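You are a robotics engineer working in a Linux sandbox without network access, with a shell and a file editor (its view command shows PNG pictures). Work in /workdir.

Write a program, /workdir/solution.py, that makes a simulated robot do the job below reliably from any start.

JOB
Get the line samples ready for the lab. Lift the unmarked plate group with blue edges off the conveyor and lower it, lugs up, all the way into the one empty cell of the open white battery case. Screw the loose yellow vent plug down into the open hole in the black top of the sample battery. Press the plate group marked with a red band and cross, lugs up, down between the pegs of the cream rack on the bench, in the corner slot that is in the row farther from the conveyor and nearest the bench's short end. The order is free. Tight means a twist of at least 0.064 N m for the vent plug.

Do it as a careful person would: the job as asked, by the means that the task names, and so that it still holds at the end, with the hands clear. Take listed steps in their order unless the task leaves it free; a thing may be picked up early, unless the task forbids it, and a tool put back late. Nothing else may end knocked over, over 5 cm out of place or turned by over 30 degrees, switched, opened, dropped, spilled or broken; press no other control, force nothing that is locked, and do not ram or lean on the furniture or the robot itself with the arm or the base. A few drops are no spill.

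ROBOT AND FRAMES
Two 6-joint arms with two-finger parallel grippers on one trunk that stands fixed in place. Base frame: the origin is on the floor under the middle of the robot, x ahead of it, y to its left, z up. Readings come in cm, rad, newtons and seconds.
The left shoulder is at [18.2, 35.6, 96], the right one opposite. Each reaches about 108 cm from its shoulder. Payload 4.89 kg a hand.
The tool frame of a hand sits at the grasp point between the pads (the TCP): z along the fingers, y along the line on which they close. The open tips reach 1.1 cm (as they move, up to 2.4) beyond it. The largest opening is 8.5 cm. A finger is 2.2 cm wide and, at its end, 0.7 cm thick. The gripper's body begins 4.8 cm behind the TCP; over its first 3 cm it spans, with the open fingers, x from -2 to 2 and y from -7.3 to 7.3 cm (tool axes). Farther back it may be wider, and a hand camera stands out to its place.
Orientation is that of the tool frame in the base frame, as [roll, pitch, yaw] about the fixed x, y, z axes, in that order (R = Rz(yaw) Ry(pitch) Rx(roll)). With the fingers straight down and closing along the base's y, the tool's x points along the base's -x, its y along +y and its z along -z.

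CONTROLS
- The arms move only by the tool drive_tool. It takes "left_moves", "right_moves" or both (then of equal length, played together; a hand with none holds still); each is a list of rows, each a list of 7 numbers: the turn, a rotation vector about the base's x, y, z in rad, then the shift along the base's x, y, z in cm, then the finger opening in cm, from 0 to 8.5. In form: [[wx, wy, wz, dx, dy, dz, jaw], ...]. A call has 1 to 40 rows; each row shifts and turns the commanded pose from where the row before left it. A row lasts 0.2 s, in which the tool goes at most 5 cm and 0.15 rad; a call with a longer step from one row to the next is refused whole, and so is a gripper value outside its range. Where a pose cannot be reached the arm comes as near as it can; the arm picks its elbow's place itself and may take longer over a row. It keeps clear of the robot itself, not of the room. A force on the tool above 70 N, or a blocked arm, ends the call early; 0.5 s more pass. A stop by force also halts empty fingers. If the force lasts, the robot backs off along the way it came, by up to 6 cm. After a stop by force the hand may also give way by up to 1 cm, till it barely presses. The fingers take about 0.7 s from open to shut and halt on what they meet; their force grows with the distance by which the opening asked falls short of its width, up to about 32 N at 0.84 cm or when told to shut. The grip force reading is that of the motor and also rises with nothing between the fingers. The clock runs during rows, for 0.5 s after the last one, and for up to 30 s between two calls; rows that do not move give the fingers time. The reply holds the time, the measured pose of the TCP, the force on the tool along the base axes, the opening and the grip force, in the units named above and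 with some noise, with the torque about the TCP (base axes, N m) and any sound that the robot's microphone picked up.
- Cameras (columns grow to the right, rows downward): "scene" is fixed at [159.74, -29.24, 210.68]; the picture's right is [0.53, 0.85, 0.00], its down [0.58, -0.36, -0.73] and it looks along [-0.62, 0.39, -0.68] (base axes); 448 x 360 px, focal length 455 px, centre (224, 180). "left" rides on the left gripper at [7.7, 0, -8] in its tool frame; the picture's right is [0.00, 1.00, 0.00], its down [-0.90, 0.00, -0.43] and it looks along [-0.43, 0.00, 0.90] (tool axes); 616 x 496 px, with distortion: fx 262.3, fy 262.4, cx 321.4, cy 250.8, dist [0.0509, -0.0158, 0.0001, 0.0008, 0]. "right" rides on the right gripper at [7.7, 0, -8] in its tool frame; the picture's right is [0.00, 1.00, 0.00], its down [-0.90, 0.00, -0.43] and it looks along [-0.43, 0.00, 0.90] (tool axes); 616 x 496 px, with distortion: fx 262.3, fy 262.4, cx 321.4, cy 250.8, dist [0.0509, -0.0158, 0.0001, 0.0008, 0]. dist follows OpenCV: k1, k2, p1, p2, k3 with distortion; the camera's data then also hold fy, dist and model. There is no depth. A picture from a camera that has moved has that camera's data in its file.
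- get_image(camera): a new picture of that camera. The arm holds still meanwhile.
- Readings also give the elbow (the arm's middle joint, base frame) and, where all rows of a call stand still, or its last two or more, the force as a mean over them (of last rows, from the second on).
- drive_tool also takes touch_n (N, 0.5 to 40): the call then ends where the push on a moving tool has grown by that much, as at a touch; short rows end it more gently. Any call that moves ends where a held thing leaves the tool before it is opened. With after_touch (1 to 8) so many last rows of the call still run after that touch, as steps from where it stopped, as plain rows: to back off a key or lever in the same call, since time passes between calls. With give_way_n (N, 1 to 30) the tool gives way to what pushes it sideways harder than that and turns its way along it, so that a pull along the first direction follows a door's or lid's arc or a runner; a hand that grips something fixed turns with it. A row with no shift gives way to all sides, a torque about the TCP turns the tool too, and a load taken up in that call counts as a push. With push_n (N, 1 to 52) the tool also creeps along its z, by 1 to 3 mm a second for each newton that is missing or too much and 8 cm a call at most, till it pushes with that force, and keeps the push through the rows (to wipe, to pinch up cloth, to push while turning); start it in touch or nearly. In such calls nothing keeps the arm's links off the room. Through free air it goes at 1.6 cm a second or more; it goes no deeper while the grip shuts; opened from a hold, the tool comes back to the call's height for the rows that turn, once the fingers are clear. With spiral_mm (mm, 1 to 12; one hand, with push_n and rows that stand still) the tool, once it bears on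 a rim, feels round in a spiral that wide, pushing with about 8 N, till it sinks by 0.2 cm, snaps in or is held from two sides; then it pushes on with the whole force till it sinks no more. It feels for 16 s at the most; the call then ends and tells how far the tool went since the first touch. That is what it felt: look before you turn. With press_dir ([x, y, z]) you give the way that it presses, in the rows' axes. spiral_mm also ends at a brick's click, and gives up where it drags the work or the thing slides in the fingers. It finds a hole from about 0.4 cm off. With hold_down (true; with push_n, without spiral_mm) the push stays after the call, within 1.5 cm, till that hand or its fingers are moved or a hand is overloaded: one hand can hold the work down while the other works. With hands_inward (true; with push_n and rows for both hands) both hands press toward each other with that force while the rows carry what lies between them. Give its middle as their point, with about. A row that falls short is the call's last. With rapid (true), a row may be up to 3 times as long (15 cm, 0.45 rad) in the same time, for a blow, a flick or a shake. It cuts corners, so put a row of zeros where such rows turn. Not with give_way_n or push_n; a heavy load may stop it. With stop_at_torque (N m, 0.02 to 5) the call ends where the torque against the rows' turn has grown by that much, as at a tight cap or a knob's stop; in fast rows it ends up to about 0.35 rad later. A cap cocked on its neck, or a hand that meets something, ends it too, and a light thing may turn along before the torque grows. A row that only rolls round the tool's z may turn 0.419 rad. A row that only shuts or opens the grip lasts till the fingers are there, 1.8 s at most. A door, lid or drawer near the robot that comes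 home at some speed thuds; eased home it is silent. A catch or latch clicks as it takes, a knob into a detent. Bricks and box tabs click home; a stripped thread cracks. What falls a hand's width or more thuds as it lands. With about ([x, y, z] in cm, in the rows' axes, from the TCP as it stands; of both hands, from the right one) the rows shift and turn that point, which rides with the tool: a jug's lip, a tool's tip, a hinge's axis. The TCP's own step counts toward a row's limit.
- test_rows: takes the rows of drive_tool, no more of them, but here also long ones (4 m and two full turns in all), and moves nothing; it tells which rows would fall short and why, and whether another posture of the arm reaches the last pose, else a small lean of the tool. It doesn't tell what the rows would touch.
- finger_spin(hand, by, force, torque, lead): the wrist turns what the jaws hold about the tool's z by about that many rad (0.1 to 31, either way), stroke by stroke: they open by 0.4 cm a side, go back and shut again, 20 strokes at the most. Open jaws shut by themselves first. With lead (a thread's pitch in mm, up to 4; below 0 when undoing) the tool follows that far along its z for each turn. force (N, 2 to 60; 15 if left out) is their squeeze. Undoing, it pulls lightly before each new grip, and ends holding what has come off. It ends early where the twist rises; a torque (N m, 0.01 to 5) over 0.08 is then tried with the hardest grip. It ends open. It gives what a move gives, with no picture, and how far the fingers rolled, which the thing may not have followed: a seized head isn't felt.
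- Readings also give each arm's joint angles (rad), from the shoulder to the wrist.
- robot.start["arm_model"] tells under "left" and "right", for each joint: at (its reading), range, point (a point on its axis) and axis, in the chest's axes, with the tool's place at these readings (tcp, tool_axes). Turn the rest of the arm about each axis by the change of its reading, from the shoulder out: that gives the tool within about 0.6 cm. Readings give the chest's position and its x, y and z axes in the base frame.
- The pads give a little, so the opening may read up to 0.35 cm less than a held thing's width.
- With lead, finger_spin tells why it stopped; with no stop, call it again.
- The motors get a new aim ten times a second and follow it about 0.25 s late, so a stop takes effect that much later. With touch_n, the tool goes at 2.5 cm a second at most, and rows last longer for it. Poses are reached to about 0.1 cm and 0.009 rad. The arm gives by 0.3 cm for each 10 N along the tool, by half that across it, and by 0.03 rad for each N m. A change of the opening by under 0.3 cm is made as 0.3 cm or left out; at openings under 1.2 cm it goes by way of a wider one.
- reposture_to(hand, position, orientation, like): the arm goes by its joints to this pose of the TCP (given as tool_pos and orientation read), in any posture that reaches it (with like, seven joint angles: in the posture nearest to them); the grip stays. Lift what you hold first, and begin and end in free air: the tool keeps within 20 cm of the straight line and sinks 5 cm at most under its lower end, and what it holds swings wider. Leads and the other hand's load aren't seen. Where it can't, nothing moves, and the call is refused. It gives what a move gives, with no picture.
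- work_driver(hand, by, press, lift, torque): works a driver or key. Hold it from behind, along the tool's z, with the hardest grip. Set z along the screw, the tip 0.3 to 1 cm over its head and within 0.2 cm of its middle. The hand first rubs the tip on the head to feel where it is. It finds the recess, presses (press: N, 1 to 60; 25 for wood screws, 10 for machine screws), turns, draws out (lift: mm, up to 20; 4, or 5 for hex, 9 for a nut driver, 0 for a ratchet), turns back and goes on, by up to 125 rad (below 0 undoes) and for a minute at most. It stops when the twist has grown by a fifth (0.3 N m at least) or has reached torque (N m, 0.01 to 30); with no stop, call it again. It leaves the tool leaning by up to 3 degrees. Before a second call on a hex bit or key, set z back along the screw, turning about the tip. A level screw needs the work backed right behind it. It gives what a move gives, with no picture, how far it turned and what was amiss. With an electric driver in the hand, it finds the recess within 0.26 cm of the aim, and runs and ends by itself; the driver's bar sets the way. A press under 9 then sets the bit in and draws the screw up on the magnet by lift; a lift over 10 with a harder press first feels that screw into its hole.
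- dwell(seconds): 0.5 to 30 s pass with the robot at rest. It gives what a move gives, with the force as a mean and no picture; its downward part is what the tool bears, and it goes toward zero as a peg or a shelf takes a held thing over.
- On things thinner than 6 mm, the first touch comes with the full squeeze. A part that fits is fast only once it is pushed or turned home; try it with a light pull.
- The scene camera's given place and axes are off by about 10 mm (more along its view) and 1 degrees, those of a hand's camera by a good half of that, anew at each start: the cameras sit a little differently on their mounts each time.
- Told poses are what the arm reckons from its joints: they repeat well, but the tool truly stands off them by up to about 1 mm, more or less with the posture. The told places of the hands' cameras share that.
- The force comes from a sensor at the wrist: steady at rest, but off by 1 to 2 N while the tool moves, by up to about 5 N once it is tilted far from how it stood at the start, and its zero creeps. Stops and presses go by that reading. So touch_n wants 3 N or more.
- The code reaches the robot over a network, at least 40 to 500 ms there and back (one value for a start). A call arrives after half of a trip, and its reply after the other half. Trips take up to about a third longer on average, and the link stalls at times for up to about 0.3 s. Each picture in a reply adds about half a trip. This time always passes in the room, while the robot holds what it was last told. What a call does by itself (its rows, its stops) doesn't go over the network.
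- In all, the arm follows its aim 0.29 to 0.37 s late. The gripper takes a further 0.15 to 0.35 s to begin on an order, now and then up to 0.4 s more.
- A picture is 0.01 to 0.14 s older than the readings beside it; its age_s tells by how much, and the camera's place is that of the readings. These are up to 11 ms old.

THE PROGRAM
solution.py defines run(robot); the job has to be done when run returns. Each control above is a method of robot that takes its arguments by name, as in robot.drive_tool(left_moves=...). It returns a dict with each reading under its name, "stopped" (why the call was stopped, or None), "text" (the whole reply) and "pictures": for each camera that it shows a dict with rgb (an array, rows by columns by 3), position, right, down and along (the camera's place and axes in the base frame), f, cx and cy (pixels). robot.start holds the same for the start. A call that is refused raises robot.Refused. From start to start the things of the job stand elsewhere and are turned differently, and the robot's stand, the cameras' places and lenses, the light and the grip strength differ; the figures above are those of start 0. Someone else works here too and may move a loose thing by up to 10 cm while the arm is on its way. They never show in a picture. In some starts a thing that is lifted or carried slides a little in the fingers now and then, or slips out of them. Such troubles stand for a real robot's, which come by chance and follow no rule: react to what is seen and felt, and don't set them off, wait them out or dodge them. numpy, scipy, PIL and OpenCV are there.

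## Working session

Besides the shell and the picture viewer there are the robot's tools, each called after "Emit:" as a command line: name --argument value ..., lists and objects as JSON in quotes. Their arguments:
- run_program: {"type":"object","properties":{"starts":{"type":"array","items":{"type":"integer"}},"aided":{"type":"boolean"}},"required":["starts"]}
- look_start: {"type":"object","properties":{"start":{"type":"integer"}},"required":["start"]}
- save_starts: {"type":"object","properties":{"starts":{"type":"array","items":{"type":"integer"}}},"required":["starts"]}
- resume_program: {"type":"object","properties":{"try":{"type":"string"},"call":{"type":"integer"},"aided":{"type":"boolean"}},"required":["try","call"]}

Start 0 reads:
clock: 0.0
left_tool_pos: [33.45, 65.59, 130.41]
left_orientation: [3.141, 0.0, -3.142]
left_contact_force: [0.0, 0.0, 0.0]
left_ft_torque: [0.0, 0.0, 0.0]
left_finger_gap: 8.53
left_gripper_force: 0.0
left_joint angles: [-1.089, -0.271, 0.0, 1.374, 1.103, 1.571, -1.089]
left_elbow: [1.39, 31.6, 137.0]
right_tool_pos: [37.81, -8.96, 123.52]
right_orientation: [-3.141, 0.003, 3.141]
right_contact_force: [0.0, 0.0, 0.0]
right_ft_torque: [0.0, 0.0, 0.0]
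right_finger_gap: 8.53
right_gripper_force: 0.1
right_joint angles: [0.508, -0.099, 0.0, 1.428, 1.33, 1.573, 0.51]
right_elbow: [2.01, -43.4, 138.31]
chest position: [0.0, -0.0, 96.0]
chest axes: [[1.0, 0.0, 0.0], [0.0, 1.0, 0.0], [0.0, 0.0, 1.0]]
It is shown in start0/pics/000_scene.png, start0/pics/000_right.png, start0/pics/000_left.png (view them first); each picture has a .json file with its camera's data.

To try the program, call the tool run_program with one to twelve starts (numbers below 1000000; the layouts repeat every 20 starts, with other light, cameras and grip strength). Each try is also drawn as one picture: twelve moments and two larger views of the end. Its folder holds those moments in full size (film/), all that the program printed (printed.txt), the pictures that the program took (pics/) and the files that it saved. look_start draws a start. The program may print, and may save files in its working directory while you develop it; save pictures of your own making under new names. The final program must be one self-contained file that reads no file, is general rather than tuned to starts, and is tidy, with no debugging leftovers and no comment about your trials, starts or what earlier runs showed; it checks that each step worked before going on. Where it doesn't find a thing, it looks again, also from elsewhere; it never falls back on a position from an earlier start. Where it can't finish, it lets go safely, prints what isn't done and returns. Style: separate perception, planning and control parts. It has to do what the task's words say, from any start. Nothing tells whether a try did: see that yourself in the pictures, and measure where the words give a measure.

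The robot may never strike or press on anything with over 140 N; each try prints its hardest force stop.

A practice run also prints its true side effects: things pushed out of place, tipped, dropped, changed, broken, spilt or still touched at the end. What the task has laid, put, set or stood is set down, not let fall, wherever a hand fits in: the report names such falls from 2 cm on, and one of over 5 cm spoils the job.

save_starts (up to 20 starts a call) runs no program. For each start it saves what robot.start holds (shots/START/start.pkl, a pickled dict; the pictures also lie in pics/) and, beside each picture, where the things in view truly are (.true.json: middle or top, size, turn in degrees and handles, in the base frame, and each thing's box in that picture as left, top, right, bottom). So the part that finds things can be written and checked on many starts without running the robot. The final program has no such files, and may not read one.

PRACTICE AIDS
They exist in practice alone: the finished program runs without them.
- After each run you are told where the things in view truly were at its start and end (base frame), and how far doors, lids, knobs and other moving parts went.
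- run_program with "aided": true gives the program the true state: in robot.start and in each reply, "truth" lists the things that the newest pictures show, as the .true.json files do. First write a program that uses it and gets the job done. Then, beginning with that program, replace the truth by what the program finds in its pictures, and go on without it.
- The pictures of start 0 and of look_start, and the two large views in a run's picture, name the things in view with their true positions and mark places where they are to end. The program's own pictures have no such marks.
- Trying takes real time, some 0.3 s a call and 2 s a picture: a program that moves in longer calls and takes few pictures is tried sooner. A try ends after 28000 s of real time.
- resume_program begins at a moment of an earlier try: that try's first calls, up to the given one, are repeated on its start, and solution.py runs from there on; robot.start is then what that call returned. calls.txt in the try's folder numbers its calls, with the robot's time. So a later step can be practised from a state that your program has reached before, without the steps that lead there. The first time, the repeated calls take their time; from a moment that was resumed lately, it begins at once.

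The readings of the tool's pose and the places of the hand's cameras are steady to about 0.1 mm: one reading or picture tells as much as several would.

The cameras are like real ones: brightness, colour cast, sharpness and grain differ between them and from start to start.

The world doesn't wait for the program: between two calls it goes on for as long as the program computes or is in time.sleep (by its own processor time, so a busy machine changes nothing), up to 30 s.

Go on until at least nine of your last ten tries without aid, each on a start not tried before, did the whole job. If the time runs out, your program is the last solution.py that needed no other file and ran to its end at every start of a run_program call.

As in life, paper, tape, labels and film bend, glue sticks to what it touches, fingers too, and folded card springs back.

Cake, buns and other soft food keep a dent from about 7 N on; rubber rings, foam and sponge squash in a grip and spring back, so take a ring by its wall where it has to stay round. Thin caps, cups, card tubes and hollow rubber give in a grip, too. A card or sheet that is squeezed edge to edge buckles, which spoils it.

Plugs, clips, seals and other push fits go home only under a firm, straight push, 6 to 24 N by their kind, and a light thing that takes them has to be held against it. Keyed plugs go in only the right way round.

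```bash
cd /workdir; ls -laR . | head -50; cat start0/pics/*.json; nproc; free -g; python3 -V
```

```text
.:
total 16
drwxr-xr-x  4 agent agent 4096 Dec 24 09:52 .
drwxr-xr-x 22 root  root  4096 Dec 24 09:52 ..
drwxr-xr-x  2 agent agent 4096 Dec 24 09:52 pics
drwxr-xr-x  3 agent agent 4096 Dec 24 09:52 start0

./pics:
total 8
drwxr-xr-x 2 agent agent 4096 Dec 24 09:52 .
drwxr-xr-x 4 agent agent 4096 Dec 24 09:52 ..

./start0:
total 12
drwxr-xr-x 3 agent agent 4096 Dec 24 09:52 .
drwxr-xr-x 4 agent agent 4096 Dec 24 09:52 ..
drwxr-xr-x 2 agent agent 4096 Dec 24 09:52 pics

./start0/pics:
total 1116
drwxr-xr-x 2 agent agent   4096 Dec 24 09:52 .
drwxr-xr-x 3 agent agent   4096 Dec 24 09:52 ..
-rw-r--r-- 1 agent agent    269 Jan  1  1970 000_left.json
-rw-r--r-- 1 agent agent 436900 Jan  1  1970 000_left.png
-rw-r--r-- 1 agent agent    271 Jan  1  1970 000_right.json
-rw-r--r-- 1 agent agent 402636 Jan  1  1970 000_right.png
-rw-r--r-- 1 agent agent    197 Jan  1  1970 000_scene.json
-rw-r--r-- 1 agent agent 274523 Jan  1  1970 000_scene.png
{"position": [25.76, 65.56, 138.51], "right": [0.0003, 1.0, 0.0001], "down": [0.9035, -0.0003, 0.4287], "along": [0.4287, -0.0, -0.9035], "f": 262.3, "cx": 321.4, "cy": 250.8, "fy": 262.4, "dist": [0.0509, -0.0158, 0.0001, 0.0008, 0], "model": "radial", "age_s": 0.026}{"position": [30.11, -8.95, 131.39], "right": [0.001, 1.0, -0.0007], "down": [0.9023, -0.0007, 0.4311], "along": [0.4311, -0.0011, -0.9023], "f": 262.3, "cx": 321.4, "cy": 250.8, "fy": 262.4, "dist": [0.0509, -0.0158, 0.0001, 0.0008, 0], "model": "radial", "age_s": 0.05}{"position": [159.74, -29.24, 210.68], "right": [0.5306, 0.8476, 0.0], "down": [0.5805, -0.3634, -0.7287], "along": [-0.6176, 0.3866, -0.6849], "f": 455.2, "cx": 224.0, "cy": 180.0, "age_s": 0.047}2
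               total        used        free      shared  buff/cache   available
Mem:               3           0           3           0           0           3
Swap:              0           0           0
Python 3.13.15
```

View /workdir/start0/pics/000_scene.png

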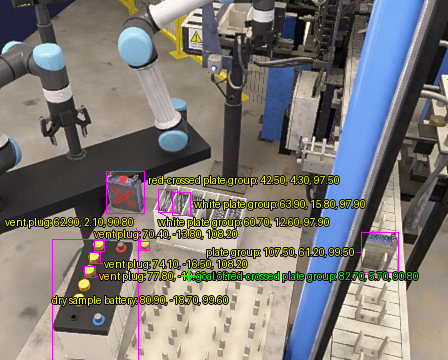

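View /workdir/start0/pics/000_right.png

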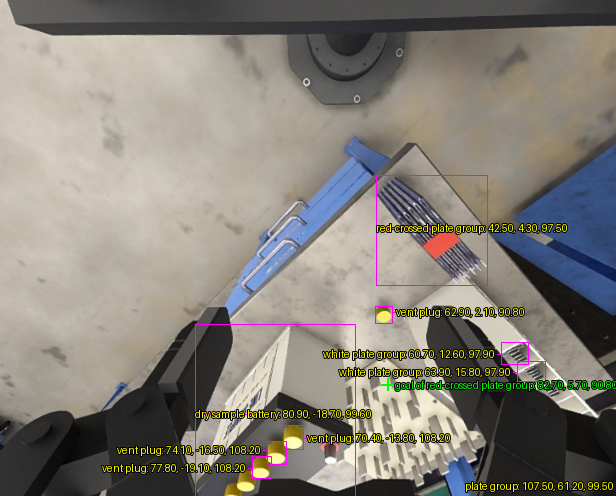

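View /workdir/start0/pics/000_left.png

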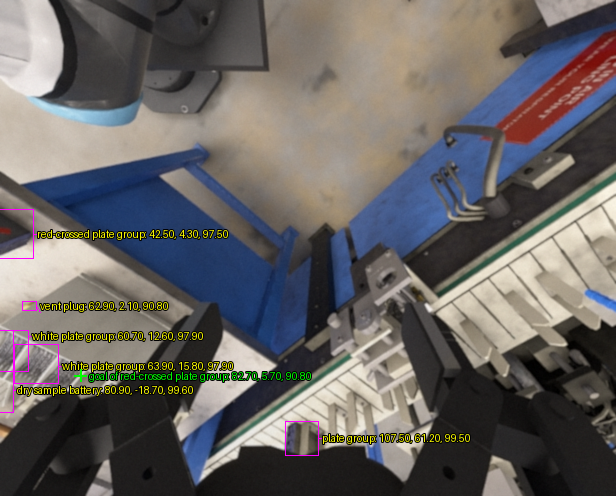

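Emit:
save_starts --starts '[0,1,2,3,4,5,6,7,8,9,10,11,12,13,14,15,16,17,18,19]'

```text
shots/0: start.pkl, pics/000_scene.true.json, pics/000_right.true.json, pics/000_left.true.json
shots/1: start.pkl, pics/000_scene.true.json, pics/000_right.true.json, pics/000_left.true.json
shots/2: start.pkl, pics/000_scene.true.json, pics/000_right.true.json, pics/000_left.true.json
shots/3: start.pkl, pics/000_scene.true.json, pics/000_right.true.json, pics/000_left.true.json
shots/4: start.pkl, pics/000_scene.true.json, pics/000_right.true.json, pics/000_left.true.json
shots/5: start.pkl, pics/000_scene.true.json, pics/000_right.true.json, pics/000_left.true.json
shots/6: start.pkl, pics/000_scene.true.json, pics/000_right.true.json, pics/000_left.true.json
shots/7: start.pkl, pics/000_scene.true.json, pics/000_right.true.json, pics/000_left.true.json
shots/8: start.pkl, pics/000_scene.true.json, pics/000_right.true.json, pics/000_left.true.json
shots/9: start.pkl, pics/000_scene.true.json, pics/000_right.true.json, pics/000_left.true.json
shots/10: start.pkl, pics/000_scene.true.json, pics/000_right.true.json, pics/000_left.true.json
shots/11: start.pkl, pics/000_scene.true.json, pics/000_right.true.json, pics/000_left.true.json
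shots/12: start.pkl, pics/000_scene.true.json, pics/000_right.true.json, pics/000_left.true.json
shots/13: start.pkl, pics/000_scene.true.json, pics/000_right.true.json, pics/000_left.true.json
shots/14: start.pkl, pics/000_scene.true.json, pics/000_right.true.json, pics/000_left.true.json
shots/15: start.pkl, pics/000_scene.true.json, pics/000_right.true.json, pics/000_left.true.json
shots/16: start.pkl, pics/000_scene.true.json, pics/000_right.true.json, pics/000_left.true.json
shots/17: start.pkl, pics/000_scene.true.json, pics/000_right.true.json, pics/000_left.true.json
shots/18: start.pkl, pics/000_scene.true.json, pics/000_right.true.json, pics/000_left.true.json
shots/19: start.pkl, pics/000_scene.true.json, pics/000_right.true.json, pics/000_left.true.json
```

```bash
cd /workdir; ls -R shots/0; cat shots/0/pics/000_scene.true.json; echo; python3 -c "
import pickle
d=pickle.load(open('shots/0/start.pkl','rb'))
for k,v in d.items():
    if k=='pictures':
        for c,p in v.items(): print(c,{a:(b if a!='rgb' else b.shape) for a,b in p.items()})
    else: print(k,repr(v))
"; pip list 2>/dev/null
```

```text
shots/0:
pics
start.pkl

shots/0/pics:
000_left.json
000_left.png
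000_left.true.json
000_right.json
000_right.png
000_right.true.json
000_scene.json
000_scene.png
000_scene.true.json
{"time_s": 0.0, "things": [{"name": "plate group", "centre": [107.5, 61.2, 99.5], "size": [11.8, 3.8, 15.1], "yaw": 45.0, "tilt": 0, "foot_top_z": [92.0, 107.1], "box": [361, 232, 398, 272]}, {"name": "dry sample battery", "centre": [80.9, -18.7, 99.6], "size": [13.7, 28.4, 19.3], "yaw": 54.0, "tilt": 0, "foot_top_z": [90.0, 109.3], "box": [52, 239, 138, 360]}, {"name": "red-crossed plate group", "centre": [42.5, 4.3, 97.5], "size": [11.8, 3.8, 15.1], "yaw": 45.0, "tilt": 0, "foot_top_z": [90.0, 105.1], "box": [106, 171, 144, 213]}, {"name": "fourth rack slot", "top": [82.7, 5.7, 90.8], "size": [12.4, 4.3], "yaw": 45.0}, {"name": "vent plug", "centre": [70.4, -13.8, 108.2], "size": [2.7, 2.7, 1.6], "yaw": 54.0, "tilt": 0, "foot_top_z": [107.4, 109.0], "box": [94, 240, 104, 251]}, {"name": "vent plug", "centre": [74.1, -16.5, 108.2], "size": [2.7, 2.7, 1.6], "yaw": 54.0, "tilt": 0, "foot_top_z": [107.4, 109.0], "box": [89, 252, 100, 263]}, {"name": "white plate group", "centre": [60.7, 12.6, 97.9], "size": [11.8, 3.8, 15.1], "yaw": 135.0, "tilt": 0, "foot_top_z": [90.4, 105.5], "box": [158, 189, 177, 212]}, {"name": "vent plug", "centre": [62.9, 2.1, 90.8], "size": [2.7, 2.7, 1.6], "yaw": 45.0, "tilt": 0, "foot_top_z": [90.0, 91.6], "box": [140, 241, 149, 250]}, {"name": "vent plug", "centre": [77.8, -19.1, 108.2], "size": [2.7, 2.7, 1.6], "yaw": 54.0, "tilt": 0, "foot_top_z": [107.4, 109.0], "box": [84, 266, 95, 277]}, {"name": "white plate group", "centre": [63.9, 15.8, 97.9], "size": [11.8, 3.8, 15.1], "yaw": 135.0, "tilt": 0, "foot_top_z": [90.4, 105.5], "box": [172, 192, 190, 215]}]}
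stopped None
text 'clock: 0.0\nleft_tool_pos: [33.45, 65.59, 130.41]\nleft_orientation: [3.141, 0.0, -3.142]\nleft_contact_force: [0.0, 0.0, 0.0]\nleft_ft_torque: [0.0, 0.0, 0.0]\nleft_finger_gap: 8.53\nleft_gripper_force: 0.0\nleft_joint angles: [-1.089, -0.271, 0.0, 1.374, 1.103, 1.571, -1.089]\nleft_elbow: [1.39, 31.6, 137.0]\nright_tool_pos: [37.81, -8.96, 123.52]\nright_orientation: [-3.141, 0.003, 3.141]\nright_contact_force: [0.0, 0.0, 0.0]\nright_ft_torque: [0.0, 0.0, 0.0]\nright_finger_gap: 8.53\nright_gripper_force: 0.1\nright_joint angles: [0.508, -0.099, 0.0, 1.428, 1.33, 1.573, 0.51]\nright_elbow: [2.01, -43.4, 138.31]\nchest position: [0.0, -0.0, 96.0]\nchest axes: [[1.0, 0.0, 0.0], [0.0, 1.0, 0.0], [0.0, 0.0, 1.0]]'
clock 0.0
left_tool_pos [33.45, 65.59, 130.41]
left_orientation [3.141, 0.0, -3.142]
left_contact_force [0.0, 0.0, 0.0]
left_ft_torque [0.0, 0.0, 0.0]
left_finger_gap 8.53
left_gripper_force 0.0
left_joint angles [-1.089, -0.271, 0.0, 1.374, 1.103, 1.571, -1.089]
left_elbow [1.39, 31.6, 137.0]
right_tool_pos [37.81, -8.96, 123.52]
right_orientation [-3.141, 0.003, 3.141]
right_contact_force [0.0, 0.0, 0.0]
right_ft_torque [0.0, 0.0, 0.0]
right_finger_gap 8.53
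right_gripper_force 0.1
right_joint angles [0.508, -0.099, 0.0, 1.428, 1.33, 1.573, 0.51]
right_elbow [2.01, -43.4, 138.31]
chest position [0.0, -0.0, 96.0]
chest axes [[1.0, 0.0, 0.0], [0.0, 1.0, 0.0], [0.0, 0.0, 1.0]]
scene {'position': array([159.74, -29.24, 210.68]), 'right': array([0.5306, 0.8476, 0.    ]), 'down': array([ 0.5805, -0.3634, -0.7287]), 'along': array([-0.6176,  0.3866, -0.6849]), 'f': 455.2, 'cx': 224.0, 'cy': 180.0, 'age_s': 0.047, 'rgb': (360, 448, 3)}
right {'position': array([ 30.11,  -8.95, 131.39]), 'right': array([ 1.e-03,  1.e+00, -7.e-04]), 'down': array([ 9.023e-01, -7.000e-04,  4.311e-01]), 'along': array([ 0.4311, -0.0011, -0.9023]), 'f': 262.3, 'cx': 321.4, 'cy': 250.8, 'fy': 262.4, 'dist': array([ 0.0509, -0.0158,  0.0001,  0.0008,  0.    ]), 'model': 'radial', 'age_s': 0.05, 'rgb': (496, 616, 3)}
left {'position': array([ 25.76,  65.56, 138.51]), 'right': array([3.e-04, 1.e+00, 1.e-04]), 'down': array([ 9.035e-01, -3.000e-04,  4.287e-01]), 'along': array([ 0.4287, -0.    , -0.9035]), 'f': 262.3, 'cx': 321.4, 'cy': 250.8, 'fy': 262.4, 'dist': array([ 0.0509, -0.0158,  0.0001,  0.0008,  0.    ]), 'model': 'radial', 'age_s': 0.026, 'rgb': (496, 616, 3)}
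arm_model {'left': {'at': [-1.08909, -0.27018, 0.0, 1.37392, 1.1034, 1.57062, -1.08909], 'range': [[-2.96706, 2.96706], [-1.65806, 1.95477], [0.0, 0.0], [0.03491, 2.86234], [-1.15192, 4.76475], [-2.96706, 2.96706], [-3.05433, 3.05433]], 'point': [[6.0, 42.0, 0.0], [18.23, 35.61, 0.0], [18.23, 35.61, 0.0], [1.36, 31.62, 40.96], [17.58, 62.64, 58.61], [28.84, 56.75, 58.61], [33.47, 65.61, 48.6]], 'axis': [[0.0, 0.0, -1.0], [-0.8862, 0.4634, 0.0], [0.0, 0.0, 0.0], [-0.8862, 0.4634, 0.0], [0.8862, -0.4634, 0.0], [0.4634, 0.8862, -0.0003], [0.0, 0.0003, 1.0]], 'slides': [False, False, False, False, False, False, False], 'tcp': [33.47, 65.61, 34.4], 'tool_axes': [[-1.0, 0.0, 0.0], [0.0, 1.0, -0.0003], [0.0, -0.0003, -1.0]]}, 'right': {'at': [0.50859, -0.09931, 0.0, 1.42733, 1.32994, 1.57289, 0.50911], 'range': [[-2.96706, 2.96706], [-1.65806, 1.95477], [0.0, 0.0], [0.03491, 2.86234], [-1.15192, 4.76475], [-2.96706, 2.96706], [-3.05433, 3.05433]], 'point': [[6.0, -42.0, 0.0], [-0.72, -29.95, 0.0], [-0.72, -29.95, 0.0], [1.98, -43.44, 42.29], [35.21, -24.91, 51.71], [29.03, -13.82, 51.71], [37.79, -8.96, 41.73]], 'axis': [[0.0, 0.0, 1.0], [-0.487, 0.8734, 0.0], [0.0, 0.0, 0.0], [-0.487, 0.8734, 0.0], [0.487, -0.8734, 0.0], [-0.8734, -0.487, -0.0019], [0.0027, -0.0009, -1.0]], 'slides': [False, False, False, False, False, False, False], 'tcp': [37.82, -8.97, 27.53], 'tool_axes': [[-1.0, 0.0005, -0.0027], [0.0005, 1.0, -0.0009], [0.0027, -0.0009, -1.0]]}}
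```

```bash
cd /workdir; cat > summ.py <<'E'
import json,pickle
for s in range(20):
    d=pickle.load(open(f'shots/{s}/start.pkl','rb'))
    print('==',s,'L',d['left_tool_pos'],d['left_orientation'],'R',d['right_tool_pos'],d['right_orientation'],'scene',d['scene']['position'],d['scene']['along'],d['scene']['f'],d['left']['f'],d['right']['f'])
    seen={}
    for c in ['scene','right','left']:
        for t in json.load(open(f'shots/{s}/pics/000_{c}.true.json'))['things']:
            k=(t['name'],tuple(t.get('centre',t.get('top'))))
            seen.setdefault(k,[t,[]])[1].append(c[0])
    for k in sorted(seen):
        t,cs=seen[k]
        print('   ',t['name'],k[1],t['size'],t['yaw'],t.get('tilt'),''.join(cs))
E
python3 summ.py
```

```text
Traceback (most recent call last):
  File "/workdir/summ.py", line 4, in <module>
    print('==',s,'L',d['left_tool_pos'],d['left_orientation'],'R',d['right_tool_pos'],d['right_orientation'],'scene',d['scene']['position'],d['scene']['along'],d['scene']['f'],d['left']['f'],d['right']['f'])
                                                                                                                     ~^^^^^^^^^
KeyError: 'scene'
```

```bash
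cd /workdir; mkdir -p v; python3 -c "
import pickle,numpy as np,cv2
ims=[pickle.load(open(f'shots/{s}/start.pkl','rb'))['scene']['rgb'] for s in range(20)]
for k in range(2):
    g=np.vstack([np.hstack(ims[k*10+r*4:k*10+r*4+4]) if r<2 else np.hstack(ims[k*10+8:k*10+10]+[ims[0]*0]*2) for r in range(3)])
    cv2.imwrite(f'v/scenes{k}.png',g[:,:,::-1])
cv2.imwrite('v/s0.png',cv2.resize(ims[0],None,fx=3,fy=3,interpolation=cv2.INTER_CUBIC)[:,:,::-1])
"
```

```text
Traceback (most recent call last):
  File "<string>", line 3, in <module>
    ims=[pickle.load(open(f'shots/{s}/start.pkl','rb'))['scene']['rgb'] for s in range(20)]
         ~~~~~~~~~~~~~~~~~~~~~~~~~~~~~~~~~~~~~~~~~~~~~~^^^^^^^^^
KeyError: 'scene'
```

```bash
cd /workdir; sed -i "s/d\['scene'\]/d['pictures']['scene']/g; s/d\['left'\]/d['pictures']['left']/g; s/d\['right'\]/d['pictures']['right']/g" summ.py; python3 summ.py
```

```text
== 0 L [33.45, 65.59, 130.41] [3.141, 0.0, -3.142] R [37.81, -8.96, 123.52] [-3.141, 0.003, 3.141] scene [159.74 -29.24 210.68] [-0.6176  0.3866 -0.6849] 455.2 262.3 262.3
    dry sample battery (80.9, -18.7, 99.6) [13.7, 28.4, 19.3] 54.0 0 srl
    fourth rack slot (82.7, 5.7, 90.8) [12.4, 4.3] 45.0 None srl
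    plate group (107.5, 61.2, 99.5) [11.8, 3.8, 15.1] 45.0 0 srl
    red-crossed plate group (42.5, 4.3, 97.5) [11.8, 3.8, 15.1] 45.0 0 srl
    vent plug (62.9, 2.1, 90.8) [2.7, 2.7, 1.6] 45.0 0 srl
    vent plug (70.4, -13.8, 108.2) [2.7, 2.7, 1.6] 54.0 0 srl
    vent plug (74.1, -16.5, 108.2) [2.7, 2.7, 1.6] 54.0 0 srl
    vent plug (77.8, -19.1, 108.2) [2.7, 2.7, 1.6] 54.0 0 srl
    white plate group (60.7, 12.6, 97.9) [11.8, 3.8, 15.1] 135.0 0 srl
    white plate group (63.9, 15.8, 97.9) [11.8, 3.8, 15.1] 135.0 0 srl
== 1 L [36.83, 62.85, 123.58] [3.14, 0.003, -3.14] R [44.06, -17.54, 123.54] [3.14, 0.0, 3.141] scene [171.32 -52.39 186.96] [-0.7056  0.4754 -0.5254] 425.6 262.3 262.3
    dry sample battery (70.9, -23.1, 99.6) [13.7, 28.4, 19.3] 89.0 0 srl
    fourth rack slot (82.7, -1.4, 90.8) [12.4, 4.3] 45.0 None srl
    plate group (107.5, 54.1, 99.5) [11.8, 3.8, 15.1] 45.0 0 srl
    red-crossed plate group (43.6, -1.7, 97.5) [11.8, 3.8, 15.1] 45.0 0 srl
    vent plug (59.5, -25.1, 108.2) [2.7, 2.7, 1.6] 89.0 0 srl
    vent plug (62.9, -5.0, 90.8) [2.7, 2.7, 1.6] 45.0 0 srl
    vent plug (64.1, -25.2, 108.2) [2.7, 2.7, 1.6] 89.0 0 srl
    vent plug (68.6, -25.3, 108.2) [2.7, 2.7, 1.6] 89.0 0 srl
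    vent plug (73.2, -25.4, 108.2) [2.7, 2.7, 1.6] 89.0 0 srl
    vent plug (77.7, -25.5, 108.2) [2.7, 2.7, 1.6] 89.0 0 srl
    white plate group (61.7, 6.6, 97.9) [11.8, 3.8, 15.1] 135.0 0 srl
    white plate group (64.9, 9.8, 97.9) [11.8, 3.8, 15.1] 135.0 0 srl
== 2 L [45.24, 13.94, 123.5] [3.142, -0.005, 3.138] R [36.75, -12.48, 131.72] [3.14, 0.002, 3.141] scene [187.28 -74.68 181.82] [-0.6856  0.5384 -0.49  ] 494.5 262.3 262.3
    dry sample battery (93.0, -37.3, 99.6) [13.7, 28.4, 19.3] -142.0 0 srl
    empty battery case (74.6, 14.5, 98.0) [13.7, 27.6, 16.0] 135.0 0 srl
    fourth rack slot (82.7, -1.4, 90.8) [12.4, 4.3] 45.0 None srl
    plate group (107.5, 54.1, 99.5) [11.8, 3.8, 15.1] 45.0 0 srl
    red-crossed plate group (48.4, -1.8, 97.5) [11.8, 3.8, 15.1] 45.0 0 srl
    vent plug (62.9, -5.0, 90.8) [2.7, 2.7, 1.6] 45.0 0 srl
    white plate group (66.6, 6.5, 97.9) [11.8, 3.8, 15.1] 135.0 0 srl
    white plate group (69.8, 9.7, 97.9) [11.8, 3.8, 15.1] 135.0 0 srl
    white plate group (73.0, 12.9, 97.9) [11.8, 3.8, 15.1] 135.0 0 srl
    white plate group (79.4, 19.3, 97.9) [11.8, 3.8, 15.1] 135.0 0 srl
== 3 L [32.36, 21.39, 134.96] [3.142, 0.0, 3.141] R [36.6, -12.73, 131.57] [3.138, 0.002, -3.142] scene [167.88 -48.34 191.48] [-0.6969  0.4759 -0.5366] 448.2 262.3 262.3
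    dry sample battery (70.5, -19.2, 99.6) [13.7, 28.4, 19.3] -105.0 0 srl
    fourth rack slot (75.7, 5.6, 90.8) [12.4, 4.3] 45.0 None srl
    plate group (100.4, 61.2, 99.5) [11.8, 3.8, 15.1] 45.0 0 srl
    red-crossed plate group (36.5, 5.4, 97.5) [11.8, 3.8, 15.1] 45.0 0 srl
    vent plug (64.5, -15.3, 108.2) [2.7, 2.7, 1.6] -105.0 0 srl
    vent plug (68.9, -16.5, 108.2) [2.7, 2.7, 1.6] -105.0 0 srl
    vent plug (73.3, -17.7, 108.2) [2.7, 2.7, 1.6] -105.0 0 srl
    white plate group (54.7, 13.6, 97.9) [11.8, 3.8, 15.1] 135.0 0 srl
== 4 L [37.66, 63.4, 126.5] [3.14, 0.0, 3.142] R [43.29, -19.34, 123.49] [-3.141, 0.0, -3.141] scene [120.66 -45.95 172.16] [-0.4607  0.5792 -0.6725] 329.5 262.3 262.3
    dry sample battery (81.3, -21.9, 99.6) [13.7, 28.4, 19.3] 44.0 0 srl
    fourth rack slot (82.7, -1.4, 90.8) [12.4, 4.3] 45.0 None srl
    plate group (107.5, 54.2, 99.5) [11.8, 3.8, 15.1] 45.0 0 srl
    red-crossed plate group (42.1, 4.5, 97.5) [11.8, 3.8, 15.1] 45.0 0 srl
    vent plug (62.9, -4.9, 90.8) [2.7, 2.7, 1.6] 45.0 0 srl
    vent plug (71.8, -15.3, 108.2) [2.7, 2.7, 1.6] 44.0 0 srl
    vent plug (75.0, -18.6, 108.2) [2.7, 2.7, 1.6] 44.0 0 srl
    vent plug (78.2, -21.8, 108.2) [2.7, 2.7, 1.6] 44.0 0 srl
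    vent plug (81.3, -25.1, 108.2) [2.7, 2.7, 1.6] 44.0 0 srl
    vent plug (84.5, -28.3, 108.2) [2.7, 2.7, 1.6] 44.0 0 srl
    white plate group (60.3, 12.8, 97.9) [11.8, 3.8, 15.1] 135.0 0 srl
== 5 L [35.76, 15.1, 133.45] [3.141, 0.0, 3.141] R [36.97, -11.59, 130.21] [3.141, -0.001, 3.141] scene [167.56 -35.09 221.55] [-0.5909  0.3033 -0.7475] 460.8 262.3 262.3
    dry sample battery (94.6, -35.5, 99.6) [13.7, 28.4, 19.3] 54.0 0 srl
    fourth rack slot (82.7, -1.4, 90.8) [12.4, 4.3] 45.0 None srl
    plate group (107.5, 54.1, 99.5) [11.8, 3.8, 15.1] 45.0 0 srl
    red-crossed plate group (49.1, 3.9, 97.5) [11.8, 3.8, 15.1] 45.0 0 srl
== 6 L [35.09, 64.26, 130.56] [3.142, 0.0, -3.141] R [37.56, -9.72, 125.59] [3.138, 0.0, 3.141] scene [148.82 -11.46 176.94] [-0.7499  0.2892 -0.595 ] 315.9 262.3 262.3
    dry sample battery (81.0, -21.7, 99.6) [13.7, 28.4, 19.3] -134.0 0 srl
    fourth rack slot (79.2, 2.1, 90.8) [12.4, 4.3] 45.0 None srl
    plate group (104.0, 57.7, 99.5) [11.8, 3.8, 15.1] 45.0 0 srl
    red-crossed plate group (39.7, 1.5, 97.5) [11.8, 3.8, 15.1] 45.0 0 srl
    vent plug (59.4, -1.4, 90.8) [2.7, 2.7, 1.6] 45.0 0 srl
    vent plug (77.7, -15.3, 108.2) [2.7, 2.7, 1.6] -134.0 0 srl
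    white plate group (57.9, 9.8, 97.9) [11.8, 3.8, 15.1] 135.0 0 srl
    white plate group (61.1, 13.0, 97.9) [11.8, 3.8, 15.1] 135.0 0 srl
== 7 L [38.13, 59.64, 128.22] [-3.142, 0.0, 3.14] R [34.21, -18.26, 130.71] [-3.141, 0.0, -3.141] scene [159.25 -43.25 180.88] [-0.6985  0.3755 -0.6092] 313.4 262.3 262.3
    dry sample battery (89.9, -45.8, 99.6) [13.7, 28.4, 19.3] -140.0 0 srl
    fourth rack slot (86.3, -5.0, 90.8) [12.4, 4.3] 45.0 None srl
    plate group (111.0, 50.6, 99.5) [11.8, 3.8, 15.1] 45.0 0 srl
    red-crossed plate group (51.6, -5.0, 97.5) [11.8, 3.8, 15.1] 45.0 0 srl
== 8 L [35.56, 65.33, 126.89] [3.142, 0.0, 3.141] R [44.33, -16.83, 123.48] [3.141, 0.0, 3.142] scene [111.87 -55.   173.05] [-0.4469  0.6365 -0.6286] 347.9 262.3 262.3
    dry sample battery (65.8, -20.5, 99.6) [13.7, 28.4, 19.3] -88.0 0 srl
    fourth rack slot (75.7, 5.6, 90.8) [12.4, 4.3] 45.0 None srl
    plate group (100.4, 61.2, 99.5) [11.8, 3.8, 15.1] 45.0 0 srl
    red-crossed plate group (35.1, 4.0, 97.5) [11.8, 3.8, 15.1] 45.0 0 srl
    vent plug (55.9, 2.1, 90.8) [2.7, 2.7, 1.6] 45.0 0 srl
    vent plug (58.8, -18.6, 108.2) [2.7, 2.7, 1.6] -88.0 0 srl
    vent plug (63.4, -18.4, 108.2) [2.7, 2.7, 1.6] -88.0 0 srl
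    vent plug (67.9, -18.2, 108.2) [2.7, 2.7, 1.6] -88.0 0 srl
    vent plug (72.5, -18.0, 108.2) [2.7, 2.7, 1.6] -88.0 0 srl
    vent plug (77.0, -17.8, 108.2) [2.7, 2.7, 1.6] -88.0 0 srl
    white plate group (53.2, 12.2, 97.9) [11.8, 3.8, 15.1] 135.0 0 srl
    white plate group (56.4, 15.4, 97.9) [11.8, 3.8, 15.1] 135.0 0 srl
== 9 L [35.73, 62.23, 129.3] [3.14, 0.0, 3.141] R [35.74, -15.07, 126.93] [3.141, 0.0, -3.141] scene [ 20.1  109.49 214.61] [ 0.4226 -0.6221 -0.6591] 494.5 262.3 262.3
    dry sample battery (76.9, -25.9, 99.6) [13.7, 28.4, 19.3] 54.0 0 srl
    plate group (111.0, 50.6, 99.5) [11.8, 3.8, 15.1] 45.0 0 srl
    red-crossed plate group (46.7, -5.7, 97.5) [11.8, 3.8, 15.1] 45.0 0 srl
    vent plug (66.4, -21.0, 108.2) [2.7, 2.7, 1.6] 54.0 0 srl
    vent plug (70.1, -23.7, 108.2) [2.7, 2.7, 1.6] 54.0 0 srl
    vent plug (73.8, -26.4, 108.2) [2.7, 2.7, 1.6] 54.0 0 srl
== 10 L [37.07, 62.71, 126.08] [-3.142, 0.0, 3.14] R [43.76, -18.36, 123.44] [3.14, -0.002, -3.142] scene [114.7  -66.13 216.42] [-0.3078  0.5516 -0.7752] 403.0 262.3 262.3
    dry sample battery (69.6, -28.7, 99.6) [13.7, 28.4, 19.3] -126.0 0 srl
    fourth rack slot (82.7, -1.4, 90.8) [12.4, 4.3] 45.0 None srl
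    plate group (107.5, 54.1, 99.5) [11.8, 3.8, 15.1] 45.0 0 srl
    red-crossed plate group (43.4, 3.2, 97.5) [11.8, 3.8, 15.1] 45.0 0 srl
    vent plug (62.9, -5.0, 90.8) [2.7, 2.7, 1.6] 45.0 0 srl
    vent plug (65.4, -22.9, 108.2) [2.7, 2.7, 1.6] -126.0 0 srl
    vent plug (69.1, -25.5, 108.2) [2.7, 2.7, 1.6] -126.0 0 srl
    vent plug (72.8, -28.2, 108.2) [2.7, 2.7, 1.6] -126.0 0 srl
    vent plug (76.5, -30.8, 108.2) [2.7, 2.7, 1.6] -126.0 0 srl
    vent plug (80.2, -33.5, 108.2) [2.7, 2.7, 1.6] -126.0 0 srl
    white plate group (61.6, 11.5, 97.9) [11.8, 3.8, 15.1] 135.0 0 srl
== 11 L [38.51, 61.29, 123.52] [3.141, 0.003, -3.138] R [35.87, -14.67, 127.67] [3.141, 0.0, -3.14] scene [ 33.49  97.3  227.57] [ 0.3365 -0.5663 -0.7524] 494.5 262.3 262.3
    dry sample battery (82.9, -34.9, 99.6) [13.7, 28.4, 19.3] -136.0 0 srl
    fourth rack slot (82.7, -1.4, 90.8) [12.4, 4.3] 45.0 None srl
    plate group (107.5, 54.1, 99.5) [11.8, 3.8, 15.1] 45.0 0 srl
    red-crossed plate group (43.7, -1.6, 97.5) [11.8, 3.8, 15.1] 45.0 0 srl
== 12 L [37.61, 9.53, 123.48] [-3.141, 0.0, -3.141] R [34.09, -18.53, 132.58] [3.141, 0.0, 3.141] scene [120.   -53.61 195.29] [-0.3424  0.4156 -0.8426] 326.2 262.3 262.3
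    dry sample battery (81.5, -40.0, 99.6) [13.7, 28.4, 19.3] 45.0 0 srl
    empty battery case (72.4, 10.2, 98.0) [13.7, 27.6, 16.0] 135.0 0 srl
    fourth rack slot (86.3, -5.0, 90.8) [12.4, 4.3] 45.0 None srl
    plate group (111.0, 50.6, 99.5) [11.8, 3.8, 15.1] 45.0 0 srl
    red-crossed plate group (46.2, -6.1, 97.5) [11.8, 3.8, 15.1] 45.0 0 srl
    white plate group (64.4, 2.2, 97.9) [11.8, 3.8, 15.1] 135.0 0 srl
    white plate group (67.6, 5.4, 97.9) [11.8, 3.8, 15.1] 135.0 0 srl
    white plate group (70.8, 8.6, 97.9) [11.8, 3.8, 15.1] 135.0 0 srl
== 13 L [39.11, 62.55, 123.49] [3.142, 0.0, -3.141] R [34.76, -17.21, 131.65] [3.142, 0.0, 3.141] scene [194.49 -81.72 214.8 ] [-0.6626  0.5129 -0.5459] 494.5 262.3 262.3
    dry sample battery (77.1, -30.9, 99.6) [13.7, 28.4, 19.3] -21.0 0 srl
    fourth rack slot (79.2, 2.1, 90.8) [12.4, 4.3] 45.0 None srl
    plate group (104.0, 57.7, 99.5) [11.8, 3.8, 15.1] 45.0 0 srl
    red-crossed plate group (40.1, 1.9, 97.5) [11.8, 3.8, 15.1] 45.0 0 srlTraceback (most recent call last):
  File "/workdir/summ.py", line 12, in <module>
    print('   ',t['name'],k[1],t['size'],t['yaw'],t.get('tilt'),''.join(cs))
                               ~^^^^^^^^
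KeyError: 'size'
```

```bash
cd /workdir; mkdir -p v; python3 -c "
import pickle,numpy as np,cv2
ims=[pickle.load(open(f'shots/{s}/start.pkl','rb'))['pictures']['scene']['rgb'] for s in range(20)]
for k in range(2):
    g=np.vstack([np.hstack(ims[k*10+r*4:k*10+r*4+4]) if r<2 else np.hstack(ims[k*10+8:k*10+10]+[ims[0]*0]*2) for r in range(3)])
    cv2.imwrite(f'v/scenes{k}.png',g[:,:,::-1])
cv2.imwrite('v/s0.png',cv2.resize(ims[0],None,fx=3,fy=3,interpolation=cv2.INTER_CUBIC)[:,:,::-1])
"
```

```text
(no output)
```

```bash
cd /workdir; sed -i "s/t\['size'\],t\['yaw'\],t.get('tilt'),''.join(cs)/t.get('size'),t.get('yaw'),t.get('tilt'), '' if 'size' in t else t/" summ.py; python3 summ.py | sed -n '/== 13/,$p'; pip list 2>/dev/null; python3 -c "import cv2,scipy,numpy;print(cv2.__version__,scipy.__version__,numpy.__version__)"
```

```text
== 13 L [39.11, 62.55, 123.49] [3.142, 0.0, -3.141] R [34.76, -17.21, 131.65] [3.142, 0.0, 3.141] scene [194.49 -81.72 214.8 ] [-0.6626  0.5129 -0.5459] 494.5 262.3 262.3
    dry sample battery (77.1, -30.9, 99.6) [13.7, 28.4, 19.3] -21.0 0 
    fourth rack slot (79.2, 2.1, 90.8) [12.4, 4.3] 45.0 None 
    plate group (104.0, 57.7, 99.5) [11.8, 3.8, 15.1] 45.0 0 
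    red-crossed plate group (40.1, 1.9, 97.5) [11.8, 3.8, 15.1] 45.0 0 
    tamper foot (74.0, 86.5, 110.5) None None None {'name': 'tamper foot', 'centre': [74.0, 86.5, 110.5], 'moves': 'slides', 'axis': [0.0, 0.0, -1.0], 'now': -0.0, 'shut_open': [0.0, 2.8], 'box': [363, 133, 378, 151]}
== 14 L [27.04, 53.14, 131.78] [3.14, 0.0, 3.142] R [41.67, -22.62, 128.03] [3.14, 0.0, 3.142] scene [113.32 -74.   165.45] [-0.3896  0.7165 -0.5787] 343.9 262.3 262.3
    dry sample battery (75.9, -35.6, 99.6) [13.7, 28.4, 19.3] -142.0 0 
    fourth rack slot (82.7, -1.4, 90.8) [12.4, 4.3] 45.0 None 
    plate group (107.5, 54.1, 99.5) [11.8, 3.8, 15.1] 45.0 0 
    red-crossed plate group (43.6, -1.6, 97.5) [11.8, 3.8, 15.1] 45.0 0 
    vent plug (73.3, -28.9, 108.2) [2.7, 2.7, 1.6] -142.0 0 
    vent plug (76.2, -32.4, 108.2) [2.7, 2.7, 1.6] -142.0 0 
    vent plug (79.0, -36.0, 108.2) [2.7, 2.7, 1.6] -142.0 0 
== 15 L [26.32, 54.05, 131.59] [3.142, 0.0, -3.141] R [50.53, -24.18, 123.5] [-3.142, 0.0, -3.141] scene [160.64 -33.74 210.92] [-0.6641  0.3642 -0.6529] 424.6 262.3 262.3
    dry sample battery (71.1, -24.3, 99.6) [13.7, 28.4, 19.3] 156.0 0 
    fourth rack slot (82.7, -1.4, 90.8) [12.4, 4.3] 45.0 None 
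    plate group (107.5, 54.1, 99.5) [11.8, 3.8, 15.1] 45.0 0 
    red-crossed plate group (42.2, -3.0, 97.5) [11.8, 3.8, 15.1] 45.0 0 
    vent plug (62.9, -5.0, 90.8) [2.7, 2.7, 1.6] 45.0 0 
    vent plug (68.5, -35.6, 108.2) [2.7, 2.7, 1.6] 156.0 0 
    vent plug (70.3, -31.5, 108.2) [2.7, 2.7, 1.6] 156.0 0 
    vent plug (72.2, -27.3, 108.2) [2.7, 2.7, 1.6] 156.0 0 
    vent plug (74.1, -23.2, 108.2) [2.7, 2.7, 1.6] 156.0 0 
    vent plug (75.9, -19.0, 108.2) [2.7, 2.7, 1.6] 156.0 0 
    white plate group (60.4, 5.2, 97.9) [11.8, 3.8, 15.1] 135.0 0 
    white plate group (63.6, 8.4, 97.9) [11.8, 3.8, 15.1] 135.0 0 
== 16 L [35.97, 62.61, 131.02] [3.141, 0.0, 3.141] R [43.9, -17.79, 123.54] [3.14, 0.0, 3.141] scene [112.1  -70.88 171.45] [-0.3352  0.6845 -0.6474] 304.0 262.3 262.3
    dry sample battery (87.4, -33.3, 99.6) [13.7, 28.4, 19.3] 39.0 0 
    fourth rack slot (82.7, -1.4, 90.8) [12.4, 4.3] 45.0 None 
    plate group (107.5, 54.1, 99.5) [11.8, 3.8, 15.1] 45.0 0 
    red-crossed plate group (48.5, 3.2, 97.5) [11.8, 3.8, 15.1] 45.0 0 
    vent plug (62.9, -5.0, 90.8) [2.7, 2.7, 1.6] 45.0 0 
    vent plug (78.5, -25.8, 108.2) [2.7, 2.7, 1.6] 39.0 0 
    vent plug (81.4, -29.4, 108.2) [2.7, 2.7, 1.6] 39.0 0 
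== 17 L [39.45, 63.8, 123.51] [-3.142, 0.0, -3.141] R [35.92, -14.59, 128.59] [3.141, 0.0, -3.141] scene [105.66 -24.88 195.26] [-0.3518  0.4051 -0.8439] 319.5 262.3 262.3
    dry sample battery (66.6, -22.1, 99.6) [13.7, 28.4, 19.3] -134.0 0 
    fourth rack slot (79.2, 2.1, 90.8) [12.4, 4.3] 45.0 None 
    plate group (104.0, 57.7, 99.5) [11.8, 3.8, 15.1] 45.0 0 
    red-crossed plate group (44.5, 2.2, 97.5) [11.8, 3.8, 15.1] 45.0 0 
    tamper foot (74.0, 86.5, 110.5) None None None {'name': 'tamper foot', 'centre': [74.0, 86.5, 110.5], 'moves': 'slides', 'axis': [0.0, 0.0, -1.0], 'now': -0.0, 'shut_open': [0.0, 2.8], 'box': [330, 55, 379, 93]}
    vent plug (63.2, -15.8, 108.2) [2.7, 2.7, 1.6] -134.0 0 
    vent plug (66.5, -18.9, 108.2) [2.7, 2.7, 1.6] -134.0 0 
    vent plug (69.8, -22.1, 108.2) [2.7, 2.7, 1.6] -134.0 0 
    vent plug (73.1, -25.2, 108.2) [2.7, 2.7, 1.6] -134.0 0 
== 18 L [37.4, 60.82, 126.34] [-3.141, 0.0, -3.14] R [43.13, -19.82, 126.89] [3.14, 0.0, 3.14] scene [169.12 -15.29 168.52] [-0.8325  0.1939 -0.5189] 293.0 262.3 262.3
    dry sample battery (79.5, -39.8, 99.6) [13.7, 28.4, 19.3] -135.0 0 
    fourth rack slot (86.3, -5.0, 90.8) [12.4, 4.3] 45.0 None 
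    plate group (111.0, 50.6, 99.5) [11.8, 3.8, 15.1] 45.0 0 
    red-crossed plate group (51.9, -0.4, 97.5) [11.8, 3.8, 15.1] 45.0 0 
    vent plug (66.5, -8.5, 90.8) [2.7, 2.7, 1.6] 45.0 0 
    vent plug (76.3, -33.4, 108.2) [2.7, 2.7, 1.6] -135.0 0 
    vent plug (79.5, -36.7, 108.2) [2.7, 2.7, 1.6] -135.0 0 
== 19 L [35.74, 64.01, 123.51] [3.139, 0.0, 3.14] R [44.37, -16.82, 123.48] [3.141, 0.002, 3.142] scene [119.17 -32.54 193.44] [-0.4252  0.3923 -0.8157] 301.5 262.3 262.3
    dry sample battery (83.9, -27.8, 99.6) [13.7, 28.4, 19.3] 42.0 0 
    fourth rack slot (79.2, 2.1, 90.8) [12.4, 4.3] 45.0 None 
    plate group (104.0, 57.7, 99.5) [11.8, 3.8, 15.1] 45.0 0 
    red-crossed plate group (39.9, 6.8, 97.5) [11.8, 3.8, 15.1] 45.0 0 
    vent plug (59.4, -1.4, 90.8) [2.7, 2.7, 1.6] 45.0 0 
    vent plug (74.7, -20.8, 108.2) [2.7, 2.7, 1.6] 42.0 0 
    vent plug (77.8, -24.2, 108.2) [2.7, 2.7, 1.6] 42.0 0 
    vent plug (80.8, -27.6, 108.2) [2.7, 2.7, 1.6] 42.0 0 
    vent plug (83.8, -31.0, 108.2) [2.7, 2.7, 1.6] 42.0 0 
    white plate group (58.1, 15.1, 97.9) [11.8, 3.8, 15.1] 135.0 0 
4.12.0 1.16.1 2.3.5
```

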